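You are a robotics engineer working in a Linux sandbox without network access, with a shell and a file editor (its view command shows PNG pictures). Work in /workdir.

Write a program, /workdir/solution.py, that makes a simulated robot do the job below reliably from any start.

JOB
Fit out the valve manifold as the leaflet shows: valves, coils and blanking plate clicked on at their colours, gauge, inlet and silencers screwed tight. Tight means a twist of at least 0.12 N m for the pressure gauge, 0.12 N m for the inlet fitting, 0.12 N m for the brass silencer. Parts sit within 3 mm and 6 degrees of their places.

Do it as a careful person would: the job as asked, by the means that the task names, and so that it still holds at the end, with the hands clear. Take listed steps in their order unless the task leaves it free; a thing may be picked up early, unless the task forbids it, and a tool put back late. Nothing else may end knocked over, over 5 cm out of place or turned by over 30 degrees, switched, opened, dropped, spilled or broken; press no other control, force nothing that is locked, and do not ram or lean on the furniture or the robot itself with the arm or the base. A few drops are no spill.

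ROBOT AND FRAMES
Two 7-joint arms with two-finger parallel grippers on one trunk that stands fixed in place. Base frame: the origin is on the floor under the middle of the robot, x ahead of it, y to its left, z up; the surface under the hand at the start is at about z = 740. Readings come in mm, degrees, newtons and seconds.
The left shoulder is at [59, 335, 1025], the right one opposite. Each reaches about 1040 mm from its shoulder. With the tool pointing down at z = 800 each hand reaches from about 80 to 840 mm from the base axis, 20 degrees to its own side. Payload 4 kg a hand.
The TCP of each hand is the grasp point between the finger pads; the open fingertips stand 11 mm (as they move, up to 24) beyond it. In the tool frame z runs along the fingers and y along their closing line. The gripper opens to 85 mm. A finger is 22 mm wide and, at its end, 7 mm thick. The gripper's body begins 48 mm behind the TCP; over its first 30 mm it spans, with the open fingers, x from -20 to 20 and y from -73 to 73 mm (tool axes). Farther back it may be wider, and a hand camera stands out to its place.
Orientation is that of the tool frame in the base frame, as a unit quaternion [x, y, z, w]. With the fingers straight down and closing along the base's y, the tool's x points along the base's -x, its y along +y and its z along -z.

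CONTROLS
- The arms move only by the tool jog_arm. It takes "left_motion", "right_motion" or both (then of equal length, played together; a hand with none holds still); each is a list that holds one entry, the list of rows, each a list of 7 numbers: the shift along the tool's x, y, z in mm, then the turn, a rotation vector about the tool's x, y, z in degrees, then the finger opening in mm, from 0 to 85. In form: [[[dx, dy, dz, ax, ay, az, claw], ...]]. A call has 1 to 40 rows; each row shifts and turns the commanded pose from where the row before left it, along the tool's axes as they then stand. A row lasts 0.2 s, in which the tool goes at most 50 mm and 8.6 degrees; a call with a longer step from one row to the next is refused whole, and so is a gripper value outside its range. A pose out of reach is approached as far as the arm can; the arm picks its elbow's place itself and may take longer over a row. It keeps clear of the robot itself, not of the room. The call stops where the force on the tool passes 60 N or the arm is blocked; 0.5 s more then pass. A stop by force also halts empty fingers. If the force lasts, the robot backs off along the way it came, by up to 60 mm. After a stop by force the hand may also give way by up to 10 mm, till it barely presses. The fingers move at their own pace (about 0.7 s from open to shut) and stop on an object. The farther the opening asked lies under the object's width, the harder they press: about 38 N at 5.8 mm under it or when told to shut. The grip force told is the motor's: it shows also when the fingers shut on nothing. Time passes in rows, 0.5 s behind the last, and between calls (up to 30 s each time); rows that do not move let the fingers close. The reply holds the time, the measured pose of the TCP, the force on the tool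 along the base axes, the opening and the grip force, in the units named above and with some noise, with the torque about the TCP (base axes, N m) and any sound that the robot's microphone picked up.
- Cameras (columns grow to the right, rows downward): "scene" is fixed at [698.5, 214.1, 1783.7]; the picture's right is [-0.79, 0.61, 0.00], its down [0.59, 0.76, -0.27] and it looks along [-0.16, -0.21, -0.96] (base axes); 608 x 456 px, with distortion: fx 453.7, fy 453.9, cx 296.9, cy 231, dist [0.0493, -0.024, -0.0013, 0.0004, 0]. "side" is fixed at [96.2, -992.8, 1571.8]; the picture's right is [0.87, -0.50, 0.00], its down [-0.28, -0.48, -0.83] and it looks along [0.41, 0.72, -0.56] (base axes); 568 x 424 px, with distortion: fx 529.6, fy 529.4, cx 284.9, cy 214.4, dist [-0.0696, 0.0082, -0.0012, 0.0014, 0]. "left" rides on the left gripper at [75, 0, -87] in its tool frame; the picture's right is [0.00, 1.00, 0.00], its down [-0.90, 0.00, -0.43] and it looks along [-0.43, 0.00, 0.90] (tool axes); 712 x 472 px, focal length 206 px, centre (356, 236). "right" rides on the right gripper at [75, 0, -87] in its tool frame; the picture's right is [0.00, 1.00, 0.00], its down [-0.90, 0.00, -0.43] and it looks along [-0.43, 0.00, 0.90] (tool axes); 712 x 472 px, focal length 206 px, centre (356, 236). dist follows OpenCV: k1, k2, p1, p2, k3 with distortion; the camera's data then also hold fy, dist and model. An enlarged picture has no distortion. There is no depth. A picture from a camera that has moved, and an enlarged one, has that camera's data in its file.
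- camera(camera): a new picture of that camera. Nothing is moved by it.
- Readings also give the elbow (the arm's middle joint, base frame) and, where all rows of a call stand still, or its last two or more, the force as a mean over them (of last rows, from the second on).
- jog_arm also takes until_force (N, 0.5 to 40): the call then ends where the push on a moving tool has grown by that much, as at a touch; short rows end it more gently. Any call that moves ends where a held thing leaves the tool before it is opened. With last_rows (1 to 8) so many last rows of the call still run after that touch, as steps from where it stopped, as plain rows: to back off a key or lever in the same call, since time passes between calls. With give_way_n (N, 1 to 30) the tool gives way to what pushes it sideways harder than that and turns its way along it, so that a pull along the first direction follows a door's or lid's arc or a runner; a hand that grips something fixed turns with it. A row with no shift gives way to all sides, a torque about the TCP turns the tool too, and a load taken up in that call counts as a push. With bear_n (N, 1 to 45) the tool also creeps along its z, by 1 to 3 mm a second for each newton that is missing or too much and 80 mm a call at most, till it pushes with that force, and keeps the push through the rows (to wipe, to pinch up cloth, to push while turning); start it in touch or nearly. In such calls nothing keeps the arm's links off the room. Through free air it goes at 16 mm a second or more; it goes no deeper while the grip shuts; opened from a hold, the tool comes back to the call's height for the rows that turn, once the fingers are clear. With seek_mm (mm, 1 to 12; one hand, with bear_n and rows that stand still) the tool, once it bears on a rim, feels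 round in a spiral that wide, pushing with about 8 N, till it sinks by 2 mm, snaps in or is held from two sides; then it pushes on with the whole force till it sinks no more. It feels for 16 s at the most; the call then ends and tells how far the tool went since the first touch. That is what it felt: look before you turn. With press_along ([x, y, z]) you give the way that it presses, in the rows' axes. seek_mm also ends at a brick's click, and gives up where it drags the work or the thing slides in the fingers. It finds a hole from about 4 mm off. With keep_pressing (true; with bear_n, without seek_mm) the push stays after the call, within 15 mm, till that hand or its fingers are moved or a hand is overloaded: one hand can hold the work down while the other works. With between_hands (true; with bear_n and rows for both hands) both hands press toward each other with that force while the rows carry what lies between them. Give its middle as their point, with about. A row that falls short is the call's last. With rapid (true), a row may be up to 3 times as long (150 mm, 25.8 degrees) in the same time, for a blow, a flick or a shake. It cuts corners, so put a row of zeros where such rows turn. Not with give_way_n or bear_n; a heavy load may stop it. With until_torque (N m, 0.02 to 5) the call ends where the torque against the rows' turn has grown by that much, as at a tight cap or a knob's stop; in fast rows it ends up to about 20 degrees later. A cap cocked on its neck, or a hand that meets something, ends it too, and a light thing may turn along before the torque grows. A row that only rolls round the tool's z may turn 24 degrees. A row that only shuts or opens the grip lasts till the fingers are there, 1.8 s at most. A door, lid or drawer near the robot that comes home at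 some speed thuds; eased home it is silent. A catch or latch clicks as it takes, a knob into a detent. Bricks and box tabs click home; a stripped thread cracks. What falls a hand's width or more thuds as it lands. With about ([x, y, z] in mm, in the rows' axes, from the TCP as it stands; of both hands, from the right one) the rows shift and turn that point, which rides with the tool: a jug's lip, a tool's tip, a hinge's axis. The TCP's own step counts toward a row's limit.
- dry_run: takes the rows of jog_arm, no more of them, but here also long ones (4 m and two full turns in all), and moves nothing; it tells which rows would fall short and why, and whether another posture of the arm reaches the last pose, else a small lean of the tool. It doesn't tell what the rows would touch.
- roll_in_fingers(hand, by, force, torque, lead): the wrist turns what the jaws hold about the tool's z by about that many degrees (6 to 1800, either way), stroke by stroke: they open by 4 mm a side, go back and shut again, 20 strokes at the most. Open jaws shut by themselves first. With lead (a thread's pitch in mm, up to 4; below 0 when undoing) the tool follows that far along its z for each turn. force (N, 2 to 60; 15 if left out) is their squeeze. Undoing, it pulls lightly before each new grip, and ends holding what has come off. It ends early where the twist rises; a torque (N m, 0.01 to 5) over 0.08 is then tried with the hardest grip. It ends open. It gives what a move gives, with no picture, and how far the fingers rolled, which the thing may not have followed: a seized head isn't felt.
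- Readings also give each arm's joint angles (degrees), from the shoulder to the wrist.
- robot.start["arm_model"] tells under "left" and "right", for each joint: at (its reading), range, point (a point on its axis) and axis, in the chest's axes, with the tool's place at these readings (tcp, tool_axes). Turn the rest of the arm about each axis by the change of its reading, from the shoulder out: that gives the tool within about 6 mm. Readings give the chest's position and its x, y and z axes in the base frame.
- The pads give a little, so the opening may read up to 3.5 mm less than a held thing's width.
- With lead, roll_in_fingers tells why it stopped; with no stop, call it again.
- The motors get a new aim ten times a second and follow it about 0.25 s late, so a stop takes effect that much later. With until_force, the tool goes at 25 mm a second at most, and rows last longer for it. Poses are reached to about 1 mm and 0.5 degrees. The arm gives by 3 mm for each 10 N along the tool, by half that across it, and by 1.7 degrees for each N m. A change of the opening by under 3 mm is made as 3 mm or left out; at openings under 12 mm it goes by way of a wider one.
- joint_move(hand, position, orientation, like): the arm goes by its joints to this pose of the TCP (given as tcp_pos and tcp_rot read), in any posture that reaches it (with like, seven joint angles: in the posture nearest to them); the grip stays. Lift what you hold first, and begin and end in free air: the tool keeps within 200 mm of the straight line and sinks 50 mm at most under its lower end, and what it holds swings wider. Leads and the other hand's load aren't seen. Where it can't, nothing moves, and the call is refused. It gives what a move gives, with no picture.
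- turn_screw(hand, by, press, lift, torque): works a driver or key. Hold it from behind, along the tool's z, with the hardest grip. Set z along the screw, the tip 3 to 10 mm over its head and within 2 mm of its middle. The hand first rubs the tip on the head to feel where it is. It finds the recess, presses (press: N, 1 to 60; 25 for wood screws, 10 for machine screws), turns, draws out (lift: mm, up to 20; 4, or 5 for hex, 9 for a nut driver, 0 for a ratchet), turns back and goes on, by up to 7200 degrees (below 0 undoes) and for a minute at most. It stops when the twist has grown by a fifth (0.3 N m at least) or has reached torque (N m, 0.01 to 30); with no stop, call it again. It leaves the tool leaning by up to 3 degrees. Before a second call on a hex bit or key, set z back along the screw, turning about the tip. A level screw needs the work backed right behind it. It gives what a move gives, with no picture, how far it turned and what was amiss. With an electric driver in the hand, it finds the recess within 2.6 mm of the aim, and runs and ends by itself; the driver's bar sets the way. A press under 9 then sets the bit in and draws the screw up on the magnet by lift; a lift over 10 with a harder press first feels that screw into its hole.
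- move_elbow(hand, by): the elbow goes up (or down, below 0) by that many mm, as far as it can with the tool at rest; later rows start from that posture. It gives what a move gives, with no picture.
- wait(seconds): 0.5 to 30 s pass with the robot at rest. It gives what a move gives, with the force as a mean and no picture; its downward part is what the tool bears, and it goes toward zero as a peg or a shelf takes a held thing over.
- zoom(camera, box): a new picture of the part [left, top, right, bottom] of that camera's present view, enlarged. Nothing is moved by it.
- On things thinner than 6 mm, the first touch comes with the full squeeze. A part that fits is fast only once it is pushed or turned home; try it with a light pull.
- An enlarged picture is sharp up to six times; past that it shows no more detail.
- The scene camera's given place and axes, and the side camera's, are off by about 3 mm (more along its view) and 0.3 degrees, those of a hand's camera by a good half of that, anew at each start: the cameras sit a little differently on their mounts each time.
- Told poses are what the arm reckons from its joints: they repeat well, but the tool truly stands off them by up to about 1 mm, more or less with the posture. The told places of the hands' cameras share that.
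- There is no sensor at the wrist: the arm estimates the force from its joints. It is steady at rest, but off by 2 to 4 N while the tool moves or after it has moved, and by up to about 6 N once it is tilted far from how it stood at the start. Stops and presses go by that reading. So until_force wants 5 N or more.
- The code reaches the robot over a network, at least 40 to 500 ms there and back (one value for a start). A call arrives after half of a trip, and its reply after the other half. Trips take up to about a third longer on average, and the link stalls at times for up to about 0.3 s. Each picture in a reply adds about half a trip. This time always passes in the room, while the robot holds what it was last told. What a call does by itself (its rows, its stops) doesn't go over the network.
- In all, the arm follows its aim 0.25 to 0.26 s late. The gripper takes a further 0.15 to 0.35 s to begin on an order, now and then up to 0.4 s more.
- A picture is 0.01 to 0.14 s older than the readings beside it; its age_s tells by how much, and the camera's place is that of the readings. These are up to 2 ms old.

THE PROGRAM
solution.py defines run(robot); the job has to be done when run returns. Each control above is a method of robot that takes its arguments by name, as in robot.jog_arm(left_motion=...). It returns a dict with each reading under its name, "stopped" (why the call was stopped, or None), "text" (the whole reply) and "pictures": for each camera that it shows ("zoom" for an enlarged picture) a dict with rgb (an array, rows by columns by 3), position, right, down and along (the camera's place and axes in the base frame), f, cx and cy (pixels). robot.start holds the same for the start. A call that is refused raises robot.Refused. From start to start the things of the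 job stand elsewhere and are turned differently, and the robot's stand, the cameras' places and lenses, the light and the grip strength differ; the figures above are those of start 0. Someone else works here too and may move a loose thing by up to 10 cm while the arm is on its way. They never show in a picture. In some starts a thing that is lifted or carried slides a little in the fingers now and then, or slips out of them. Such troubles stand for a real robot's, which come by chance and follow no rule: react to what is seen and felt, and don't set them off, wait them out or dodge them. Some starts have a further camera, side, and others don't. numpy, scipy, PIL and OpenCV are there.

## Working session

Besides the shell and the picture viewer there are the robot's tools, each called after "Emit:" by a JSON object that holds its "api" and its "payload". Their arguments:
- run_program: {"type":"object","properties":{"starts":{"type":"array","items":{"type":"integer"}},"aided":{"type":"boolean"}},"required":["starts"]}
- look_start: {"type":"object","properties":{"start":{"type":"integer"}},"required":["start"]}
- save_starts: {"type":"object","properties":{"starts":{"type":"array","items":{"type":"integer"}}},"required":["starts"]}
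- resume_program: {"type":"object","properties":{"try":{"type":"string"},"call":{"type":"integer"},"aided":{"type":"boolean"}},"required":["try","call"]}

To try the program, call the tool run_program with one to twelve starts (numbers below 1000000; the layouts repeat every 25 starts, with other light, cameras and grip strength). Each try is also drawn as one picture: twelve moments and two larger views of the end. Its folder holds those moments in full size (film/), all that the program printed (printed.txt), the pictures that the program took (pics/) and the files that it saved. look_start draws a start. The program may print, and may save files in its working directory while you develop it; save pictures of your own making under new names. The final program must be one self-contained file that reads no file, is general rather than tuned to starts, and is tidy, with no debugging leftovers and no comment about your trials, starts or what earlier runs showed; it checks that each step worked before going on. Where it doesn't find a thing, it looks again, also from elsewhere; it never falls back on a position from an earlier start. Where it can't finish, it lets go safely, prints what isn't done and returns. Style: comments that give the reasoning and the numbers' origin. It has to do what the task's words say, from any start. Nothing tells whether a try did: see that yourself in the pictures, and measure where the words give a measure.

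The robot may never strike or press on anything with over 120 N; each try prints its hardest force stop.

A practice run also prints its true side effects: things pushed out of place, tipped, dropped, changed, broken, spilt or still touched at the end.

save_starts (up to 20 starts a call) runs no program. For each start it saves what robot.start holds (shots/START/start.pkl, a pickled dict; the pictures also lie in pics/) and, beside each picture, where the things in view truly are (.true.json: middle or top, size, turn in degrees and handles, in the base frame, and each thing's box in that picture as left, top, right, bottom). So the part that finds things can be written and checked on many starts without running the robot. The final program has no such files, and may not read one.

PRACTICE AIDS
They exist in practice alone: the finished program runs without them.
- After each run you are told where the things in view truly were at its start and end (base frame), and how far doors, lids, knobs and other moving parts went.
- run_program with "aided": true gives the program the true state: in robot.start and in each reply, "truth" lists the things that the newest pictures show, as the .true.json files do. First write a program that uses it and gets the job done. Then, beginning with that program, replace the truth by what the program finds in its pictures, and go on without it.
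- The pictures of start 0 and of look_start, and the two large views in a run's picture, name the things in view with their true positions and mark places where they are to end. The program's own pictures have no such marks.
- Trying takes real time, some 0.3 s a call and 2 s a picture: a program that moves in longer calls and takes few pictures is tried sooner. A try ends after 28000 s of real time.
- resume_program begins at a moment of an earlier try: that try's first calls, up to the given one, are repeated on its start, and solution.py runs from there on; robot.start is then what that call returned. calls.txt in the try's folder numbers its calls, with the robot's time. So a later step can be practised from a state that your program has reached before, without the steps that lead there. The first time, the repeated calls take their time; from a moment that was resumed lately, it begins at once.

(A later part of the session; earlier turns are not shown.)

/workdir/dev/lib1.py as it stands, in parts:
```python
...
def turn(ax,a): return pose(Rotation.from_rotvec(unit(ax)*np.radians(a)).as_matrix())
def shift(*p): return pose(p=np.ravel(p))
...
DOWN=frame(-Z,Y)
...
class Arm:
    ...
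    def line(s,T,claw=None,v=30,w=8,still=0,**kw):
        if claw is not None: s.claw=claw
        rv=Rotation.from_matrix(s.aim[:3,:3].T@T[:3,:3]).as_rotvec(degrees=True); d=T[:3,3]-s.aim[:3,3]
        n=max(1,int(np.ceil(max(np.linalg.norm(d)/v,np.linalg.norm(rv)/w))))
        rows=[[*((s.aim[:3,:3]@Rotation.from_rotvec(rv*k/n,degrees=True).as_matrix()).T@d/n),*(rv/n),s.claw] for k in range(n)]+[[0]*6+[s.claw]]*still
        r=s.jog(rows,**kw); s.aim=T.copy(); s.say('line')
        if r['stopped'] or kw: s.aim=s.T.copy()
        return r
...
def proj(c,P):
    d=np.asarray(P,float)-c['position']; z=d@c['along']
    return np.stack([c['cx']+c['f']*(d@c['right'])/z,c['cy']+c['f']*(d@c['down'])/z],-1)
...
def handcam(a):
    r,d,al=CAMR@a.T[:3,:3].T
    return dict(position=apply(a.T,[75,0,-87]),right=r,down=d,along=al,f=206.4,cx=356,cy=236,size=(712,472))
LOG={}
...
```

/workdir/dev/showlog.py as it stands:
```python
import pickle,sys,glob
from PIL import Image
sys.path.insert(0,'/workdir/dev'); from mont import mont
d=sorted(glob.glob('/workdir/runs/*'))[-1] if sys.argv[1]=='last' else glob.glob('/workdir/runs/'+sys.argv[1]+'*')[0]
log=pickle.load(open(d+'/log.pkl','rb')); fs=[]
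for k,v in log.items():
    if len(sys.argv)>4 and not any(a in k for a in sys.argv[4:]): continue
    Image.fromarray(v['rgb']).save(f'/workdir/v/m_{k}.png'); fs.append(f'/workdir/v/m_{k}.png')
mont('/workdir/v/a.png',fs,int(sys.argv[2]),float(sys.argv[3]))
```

```bash
cd /workdir; python3 dev/showlog.py last 4 0.65; cat $(ls -d runs/* | tail -1)/printed.txt | grep -v '^left_\|^right_\|^chest' | sed 's/ q \[[^]]*\]//'
```

```text
268.4/53 left grip 12 | p [617.1 -39.8 900.2] err [-0.1  0.1 -1.1] [0. 0. 0.] F [ 0.3  0.2 -1.2] tau [ 0.   -0.01  0.06] w 12.1 0.0 None {}
273.8/58 left swing like [ 22.  64. -41.  40.  36.  84. -47.] m 33 | p [619.3 -40.4 876.1] err [ 0.1  -0.4   0.15] [0.23 0.   0.  ] F [ 0.3  0.7 -0.1] tau [-0.06  0.06  0.04] w 12.1 0.0 None {}
275.1/59 left line | p [619.  -39.6 828.2] err [-0.2   0.4   0.25] [ 0.23  0.   -0.11] F [0.8 0.3 0.8] tau [-0.02  0.15 -0.04] w 12.1 0.0 None {}
276.5/62 left line | p [618.2 -39.3 825.1] err [-0.4   0.3   0.15] [ 0.23  0.   -0.11] F [ 1.1  0.  -0.1] tau [-0.02  0.09  0.05] w 12.1 0.1 None {}
277.9/63 left line | p [618.3 -39.8 823.3] err [ 0.24 -0.54  1.35] [ 0.11  0.11 -0.11] F [ 2.  -0.7  2.8] tau [0.02 0.16 0.08] w 12.5 0.1 None {}
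279.3/64 left line | p [618.2 -39.8 823.3] err [ 0.5  -0.74  4.35] [-0.    0.23 -0.11] F [ 1.6 -0.4  5.7] tau [0.03 0.18 0.1 ] w 12.5 0.1 None {}
280.6/66 left line | p [618.4 -39.9 823.2] err [ 1.13 -1.1   7.25] [-0.    0.23 -0.11] F [0.7 0.4 9.7] tau [0.04 0.22 0.08] w 12.5 0.3 None {}
282.0/68 left line | p [618.3 -39.9 823.1] err [ 1.65 -1.52 10.15] [-0.11  0.34 -0.11] F [ 0.5  0.2 13.3] tau [0.1  0.23 0.09] w 12.5 0.2 None {}
283.3/70 left line | p [618.2 -39.8 823.1] err [ 2.21 -1.8  13.15] [-0.23  0.46 -0.11] F [ 1.  -0.5 16.7] tau [0.1  0.19 0.11] w 12.5 0.2 None {}
284.7/72 left line | p [618.  -39.8 823. ] err [ 2.57 -2.04 16.05] [-0.34  0.57 -0.11] F [ 0.6  0.6 20.4] tau [0.12 0.27 0.1 ] w 12.5 0.2 None {}
286.1/74 left line | p [618.3 -39.7 822.4] err [ 3.51 -2.4  18.45] [-0.34  0.46 -0.11] F [ 0.7 -0.3 23.4] tau [0.18 0.27 0.07] w 12.1 0.1 None {'heard': 'snap'}
287.7/76 left line | p [618.2 -39.6 822.4] err [ 4.03 -2.58 21.45] [-0.34  0.57 -0.11] F [ 1.5 -0.5 26.8] tau [0.22 0.31 0.07] w 12.5 1.0 None {}
289.1/77 left line | p [618.2 -39.7 822.4] err [ 4.48 -2.92 24.45] [-0.34  0.57 -0.11] F [ 1.   0.9 30.4] tau [0.22 0.39 0.04] w 12.5 0.5 None {}
290.4/79 left line | p [618.2 -39.5 822.3] err [ 5.04 -3.24 27.35] [-0.46  0.69 -0.11] F [ 0.5  0.7 34.2] tau [0.21 0.44 0.05] w 12.5 0.4 None {}
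291.8/81 left line | p [618.1 -39.5 822.3] err [ 5.6  -3.72 30.35] [-0.57  0.92 -0.11] F [ 0.5  1.2 37.9] tau [ 0.28  0.38 -0.02] w 12.5 0.7 None {}
293.1/83 left line | p [618.  -39.4 822.3] err [ 6.16 -4.2  33.35] [-0.69  1.03 -0.23] F [ 0.3  0.8 41.1] tau [0.23 0.48 0.03] w 12.9 1.9 None {}
294.5/84 left line | p [618.  -39.4 822.3] err [ 6.86 -4.7  36.35] [-0.69  1.03 -0.23] F [-0.3  2.3 45.4] tau [ 0.29  0.52 -0.01] w 12.5 1.4 None {}
offset [ -6.86   4.7  -36.35] [-0.83  0.56  0.  ]
120.0, -510.9, 1400.0]
left joints allow a turn about the tool's z of: [230.0, -150.0]
   snap vp [('red valve', [617.0, -40.0, 797.0], -90.0, 0, [768.0, 826.0])]
296.3/88 left line | p [618.6 -39.5 827.4] err [-0.6   0.5  -0.55] [ 0.23  0.   -0.11] F [ 0.7 -0.2 -0.9] tau [0.02 0.05 0.07] w 12.1 0.1 None {}
297.5/89 left line | p [618.7 -40.2 888.1] err [-0.5  -0.2   0.15] [0.23 0.   0.  ] F [ 1.9 -0.1 -1.7] tau [0.01 0.27 0.06] w 12.1 0.0 None {}
   snap vdone [('red valve', [617.0, -40.0, 797.0], -90.0, 0, [768.0, 826.0])]
309.1/100 left swing like [-59.  22. -74. 106.  22.  69. 158.] m 17 | p [399.9 350.2 999.7] err [-0.1  0.2 -0.3] [0.   0.11 0.  ] F [ 1.5 -0.3 -1.2] tau [-0.05  0.3  -0.01] w 12.1 0.0 None {}
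314.5/106 right swing like [-12.  52. -29.  69.  25.  65.  72.] m 52 | p [ 652.1 -305.8  844.4] err [ 0.1   0.2  -0.11] [-0.08 -0.08  0.  ] F [ 1.2 -1.5  1.1] tau [0.05 0.32 0.17] w 40.6 0.0 None {}
316.1/107 right line | p [ 651.7 -305.7  774.5] err [-0.3   0.3  -0.01] [-0.08 -0.08  0.  ] F [ 1.7 -0.4  0.9] tau [-0.05  0.35  0.04] w 40.6 0.0 None {}
317.5/109 right grip 0 | p [ 651.7 -305.8  774.6] err [-0.3   0.2   0.09] [-0.08 -0.08  0.  ] F [ 1.9 -0.3  1.2] tau [-0.07  0.4   0.03] w 23.8 37.0 None {}
319.1/112 right line | p [ 651.9 -306.2  894.8] err [-0.1  -0.2   0.29] [ 0.   -0.16  0.  ] F [-0.3  0.4 -0.8] tau [-0.15  0.09 -0.03] w 23.8 37.4 None {}
321.3/115 right swing like [ 14.  58. -38.  49.  32.  81.  48.] m 36 | p [634.9 -39.7 894.4] err [-0.1   0.3  -0.11] [ 0.   -0.16  0.  ] F [1.1 0.3 0.3] tau [-0.14 -0.01  0.06] w 23.8 37.8 None {}
322.9/118 right line | p [634.9 -39.8 862.5] err [-0.1   0.2  -0.01] [ 0.08 -0.24  0.  ] F [2.1 0.3 2.2] tau [-0.11  0.33  0.02] w 23.8 37.8 None {}
324.2/120 right line | p [634.6 -39.8 858.1] err [-0.4   0.2  21.59] [ 0.08 -0.24  0.08] F [ 1.6 -1.1  1.3] tau [0.03 0.37 0.16] w 23.8 38.0 stopped in row 3 (right hand): the force on the tool changed by as much as was asked; the commanded pose now lies on the row's line, as far along as the tool got {}
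   snap ctouch [('red valve', [617.0, -40.0, 797.0], -90.0, 0, [768.0, 826.0]), ('red coil', [634.0, -40.0, 837.0], 173.0, 0, [824.0, 850.0])]
326.0/123 right line | p [634.  -39.9 855.9] err [0.04 0.23 0.8 ] [0. 0. 0.] F [ 1.4 -1.7  2.1] tau [0.13 0.33 0.14] w 23.8 37.9 None {}
327.4/125 right line | p [633.7 -40.2 852.4] err [0.42 0.38 0.3 ] [0. 0. 0.] F [-0.2 -0.6 -0.5] tau [0.12 0.06 0.1 ] w 23.8 37.5 None {}
328.8/127 right line | p [633.5 -40.2 850.4] err [1.22 0.61 1.3 ] [-0.24  0.24 -0.08] F [2.1 1.5 0.3] tau [0.21 0.19 0.08] w 23.8 37.6 None {}
330.1/129 right line | p [633.5 -40.2 847.7] err [1.76 0.41 1.6 ] [-0.32  0.16  0.  ] F [3.9 1.2 2.1] tau [ 0.15  0.22 -0.06] w 23.8 37.7 None {}
331.5/131 right line | p [633.4 -40.1 844.6] err [1.84 0.38 1.5 ] [-0.32  0.16  0.  ] F [2.4 0.4 1.9] tau [ 0.16 -0.04  0.08] w 23.8 37.8 None {}
332.8/134 right line | p [633.4 -40.  842.1] err [2.32 0.51 2.  ] [-0.4   0.24  0.08] F [3.9 2.4 2.6] tau [0.01 0.07 0.17] w 23.8 37.7 None {}
334.2/135 right line | p [633.5 -40.3 839.7] err [ 2.6  -0.16  2.6 ] [-0.32  0.16  0.08] F [3.5 0.7 3.4] tau [-0.02 -0.04  0.04] w 23.8 37.8 None {}
335.7/137 right line | p [633.5 -40.3 836.1] err [ 2.87 -0.19  2.  ] [-0.32  0.16  0.08] F [5.8 1.  2.4] tau [ 0.03  0.22 -0.01] w 23.8 38.2 None {}
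337.1/139 right line | p [633.3 -40.3 834.2] err [ 2.47 -0.28  3.1 ] [-0.32  0.16  0.08] F [5.7 0.4 3.6] tau [0.07 0.24 0.08] w 23.8 37.8 None {}
338.5/141 right line | p [633.3 -40.3 834.1] err [ 2.29 -0.25  6.  ] [-0.32  0.16  0.08] F [ 4.2 -0.3  7.6] tau [0.01 0.27 0.07] w 23.8 37.6 None {}
339.8/143 right line | p [633.3 -40.2 834. ] err [2.41 0.01 8.9 ] [-0.49  0.16  0.08] F [ 2.7 -1.2 11.7] tau [-0.01  0.29  0.07] w 23.8 38.2 None {}
341.2/146 right line | p [633.3 -40.2 833.9] err [ 2.83  0.36 11.8 ] [-0.73  0.24  0.08] F [ 2.5 -1.1 15.4] tau [0.01 0.28 0.08] w 23.8 38.0 None {}
342.5/148 right line | p [633.3 -40.  832.8] err [ 3.29  0.89 13.7 ] [-0.81  0.32  0.08] F [ 3.1 -1.6 18.8] tau [0.19 0.41 0.03] w 23.8 38.4 None {'heard': 'snap'}
343.9/150 right line | p [633.3 -40.  832.7] err [ 3.63  1.32 16.6 ] [-0.81  0.32  0.08] F [ 1.6 -2.7 22.9] tau [0.22 0.45 0.02] w 23.8 37.5 None {}
offset [ -3.63  -1.32 -16.6 ] [-0.89 -0.46  0.  ]
bow: [414.2, -248.8, 1237.1]
right joints allow a turn about the tool's z of: [260.0, -140.0]
   snap cp [('red valve', [617.0, -40.0, 797.0], -90.0, 0, [768.0, 826.0]), ('red coil', [634.0, -40.0, 811.0], 172.0, 0, [798.0, 824.0])]
345.6/154 right line | p [634.7 -39.8 859. ] err [0.1 0.  0.9] [-0.   -0.   -0.08] F [ 0.3 -1.8  0. ] tau [0.2  0.28 0.12] w 23.8 37.8 None {'heard': 'pop'}
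347.0/155 right line | p [634.7 -40.  860.6] err [ 0.1 -0.2  0.5] [-0.08  0.08 -0.08] F [ 1.2 -1.2 -0.3] tau [0.11 0.31 0.14] w 23.8 38.4 None {}
348.4/158 right line | p [635.  -39.9 862.9] err [ 0.4 -0.1  0.8] [-0.08  0.08 -0.08] F [-0.2 -0.3 -1.8] tau [-0.02  0.06  0.09] w 23.8 37.6 None {}
349.7/160 right line | p [634.8 -40.  865. ] err [ 0.2 -0.2  0.9] [-0.08  0.08 -0.08] F [-0.2 -0.7 -0.8] tau [-0.01  0.11  0.11] w 23.8 37.5 None {}
   snap cpull [('red valve', [618.0, -39.0, 829.0], -91.0, 2, [799.0, 859.0]), ('red coil', [635.0, -40.0, 843.0], 171.0, 2, [830.0, 857.0])]
351.6/164 right grip 40 | p [634.8 -40.  865.1] err [ 0.2 -0.2  1. ] [-0.08  0.08 -0.08] F [-0.1 -0.6  0.4] tau [0.   0.15 0.1 ] w 39.8 0.2 None {}
353.6/166 right line | p [634.7 -40.1 964.9] err [ 0.1 -0.3  0.8] [-0.08  0.08 -0.08] F [ 0.3 -0.4 -0.9] tau [ 0.03  0.02 -0.05] w 39.8 0.1 None {}
   snap cdone [('red valve', [627.0, -72.0, 784.0], 142.0, 95, [767.0, 802.0])]
12.741302875223674
355.4/168 right grip 80 | p [634.7 -40.2 964.4] err [ 0.1 -0.4  0.3] [-0.   -0.   -0.08] F [ 0.4 -0.5 -0.7] tau [ 0.03  0.03 -0.06] w 79.6 0.1 None {}
362.6/174 right swing like [  8.  71. -37.  30.  44.  81. -73.] m 28 | p [ 771.4 -185.4  831.3] err [-0.17  0.06 -0.63] [-0.15 -0.04 -0.31] F [ 0.6 -0.8  0.2] tau [-0.01  0.22  0.06] w 79.6 0.1 None {}
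   snap plate [('blanking plate', [773.0, -187.0, 748.0], 133.0, 0, [740.0, 756.0])]
364.6/178 right line | p [ 771.5 -185.4  761.6] err [-0.07  0.06 -0.33] [-0.15 -0.04 -0.31] F [0.2 1.  0.2] tau [-0.21  0.32  0.07] w 79.6 0.1 None {}
366.5/181 right grip 0 | p [ 771.5 -185.3  761.9] err [-0.07  0.16 -0.03] [-0.15 -0.04 -0.31] F [0.  1.2 0.4] tau [-0.22  0.32  0.05] w 64.0 37.6 None {}
368.0/184 right line | p [ 771.3 -185.7  882.1] err [-0.27 -0.24  0.17] [-0.21 -0.14 -0.17] F [ 1.  -0.9  1.2] tau [0.17 0.21 0.01] w 64.0 38.2 None {}
   snap pheld [('blanking plate', [773.0, -187.0, 868.0], 133.0, 0, [860.0, 876.0])]
372.5/195 right swing like [   6.   53.  -35.   64.   37.   78. -132.] m 39 | p [ 616.9 -158.1  880.2] err [-0.3  -0.2   0.27] [-0.18 -0.1   0.23] F [ 2.2 -0.3 -0.4] tau [-0.08  0.55 -0.05] w 64.0 38.1 None {}
374.3/200 right line | p [ 616.6 -158.1  801.1] err [-0.6  -0.2   0.17] [-0.17 -0.1   0.07] F [ 0.6 -0.2 -0.3] tau [-0.02  0.27  0.11] w 64.0 37.8 None {}
375.7/204 right line | p [ 617.2 -157.9  798.2] err [ 0.   -0.   11.27] [-0.17 -0.1   0.07] F [0.9 0.5 1.5] tau [-0.15  0.37 -0.09] w 64.0 37.6 stopped in row 3 (right hand): the force on the tool changed by as much as was asked; the commanded pose now lies on the row's line, as far along as the tool got {}
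   snap ptouch [('blanking plate', [617.0, -160.0, 784.0], 90.0, 0, [776.0, 792.0])]
377.5/208 right line | p [ 617.3 -157.9  798.2] err [0.79 0.22 3.  ] [-0.09  0.08  0.15] F [ 0.8 -0.6  5.6] tau [-0.18  0.41 -0.05] w 64.0 37.7 None {}
378.9/211 right line | p [ 617.3 -157.9  798.2] err [1.49 0.66 6.  ] [-0.01 -0.    0.16] F [ 0.7 -0.2  9.9] tau [-0.19  0.51 -0.05] w 64.0 38.6 None {}
380.2/213 right line | p [ 617.3 -158.   798.2] err [2.22 0.91 9.  ] [-0.01 -0.    0.16] F [ 0.6  0.3 14. ] tau [-0.22  0.58 -0.08] w 64.0 38.1 None {}
381.6/216 right line | p [ 617.3 -157.9  798.2] err [ 2.97  1.27 12.  ] [-0.01 -0.    0.16] F [ 0.6 -0.8 18.5] tau [-0.24  0.71 -0.08] w 64.0 37.6 None {}
382.9/219 right line | p [ 617.2 -157.9  798. ] err [ 3.61  1.75 14.8 ] [ 0.31 -0.    0.19] F [ 0.2 -0.5 22.5] tau [-0.23  0.7  -0.06] w 64.0 38.0 None {}
offset [ -3.61  -1.75 -14.8 ] [-0.95 -0.3   0.  ]
09.0, -285.0, 1255.2]
right joints allow a turn about the tool's z of: [100.0, -320.0]
   snap pp [('blanking plate', [617.0, -160.0, 784.0], 90.0, 0, [776.0, 792.0])]
384.5/223 right line | p [ 617.2 -157.9  798. ] err [ 0.   0.  -0.2] [0. 0. 0.] F [0.8 0.1 1.1] tau [-0.15  0.31 -0.05] w 64.0 37.6 None {}
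385.9/224 right grip 80 | p [ 617.2 -157.9  798. ] err [ 0.   0.  -0.2] [0. 0. 0.] F [1.  0.3 0.6] tau [-0.18  0.32 -0.07] w 80.3 0.1 None {}
387.9/225 right line | p [ 617.  -157.5  898.1] err [-0.2  0.4 -0.1] [0. 0. 0.] F [ 2.   0.  -0.3] tau [0.08 0.35 0.05] w 80.3 0.1 None {}
   snap pdone [('blanking plate', [617.0, -160.0, 784.0], 90.0, 0, [776.0, 792.0])]
```

View /workdir/v/a.png

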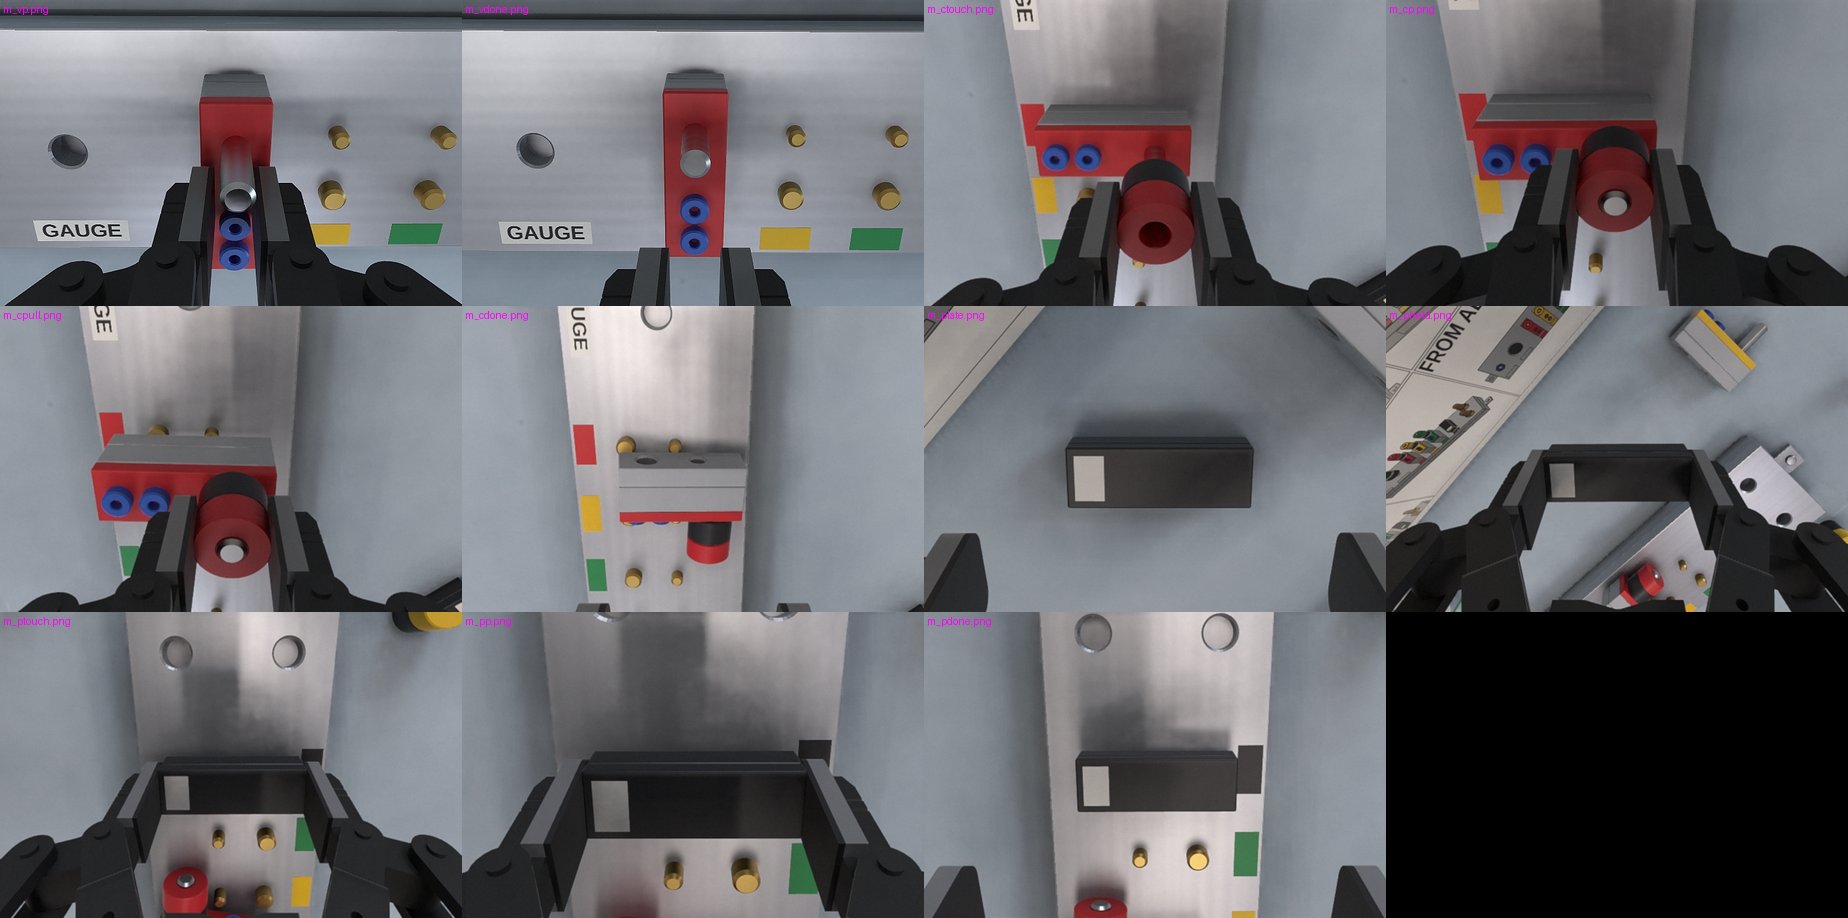

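```bash
cd /workdir; cat dev/lib1.py > solution.py; cat >> solution.py <<'E'
def run(robot):
    A=Arm(robot,'right'); L=Arm(robot,'left')
    truth={}
    def note(r):
        for t in r.get('truth',[]): truth[(t['name'],tuple(t['centre']))]=t
    note(robot.start)
    def shot(name,a,box):
        r=robot.zoom(camera=a.side,box=box); note(r)
        LOG[name]=dict(r['pictures']['zoom'],T=a.T.copy(),side=a.side,w=a.width)
    for a,y in ((L,230),(A,-270)):
        a.line(shift(590,y,1120)@turn(Y,-8)@DOWN,v=45,still=1)
    for a in (L,A):
        shot('survey_'+a.side,a,[156,0,556,265])
    for a,y in ((L,330),(A,-350)):
        a.line(shift(380,y,900)@DOWN,v=45,still=1)
        shot('fingers_'+a.side,a,[236,220,476,379])
    for i,t in enumerate(sorted(truth.values(),key=lambda t:t['centre'][1])):
        if t['name'] in('rod end','blue cap','leaflet'): continue
        c=np.array(t['centre']); a=L if c[1]>0 else A
        if a is L and A.T[1,3]>-300: A.line(shift(380,-350,950)@DOWN,v=45)
        tilt=0 if c[0]<600 else 20
        a.line(shift(c+[0,0,20])@turn(Y,-tilt)@DOWN@shift(0,0,-90),v=45,still=1)
        u,v=proj(handcam(a),c); shot('part%d_%s'%(i,t['name']),a,[int(u-89),int(v-59),int(u+89),int(v+59)])
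        LOG['part%d_%s'%(i,t['name'])]['truth']=t
    LOG['survey_left']['all']=list(truth.values())
    pickle.dump(LOG,open('log.pkl','wb'))
E
```

```text
(no output)
```

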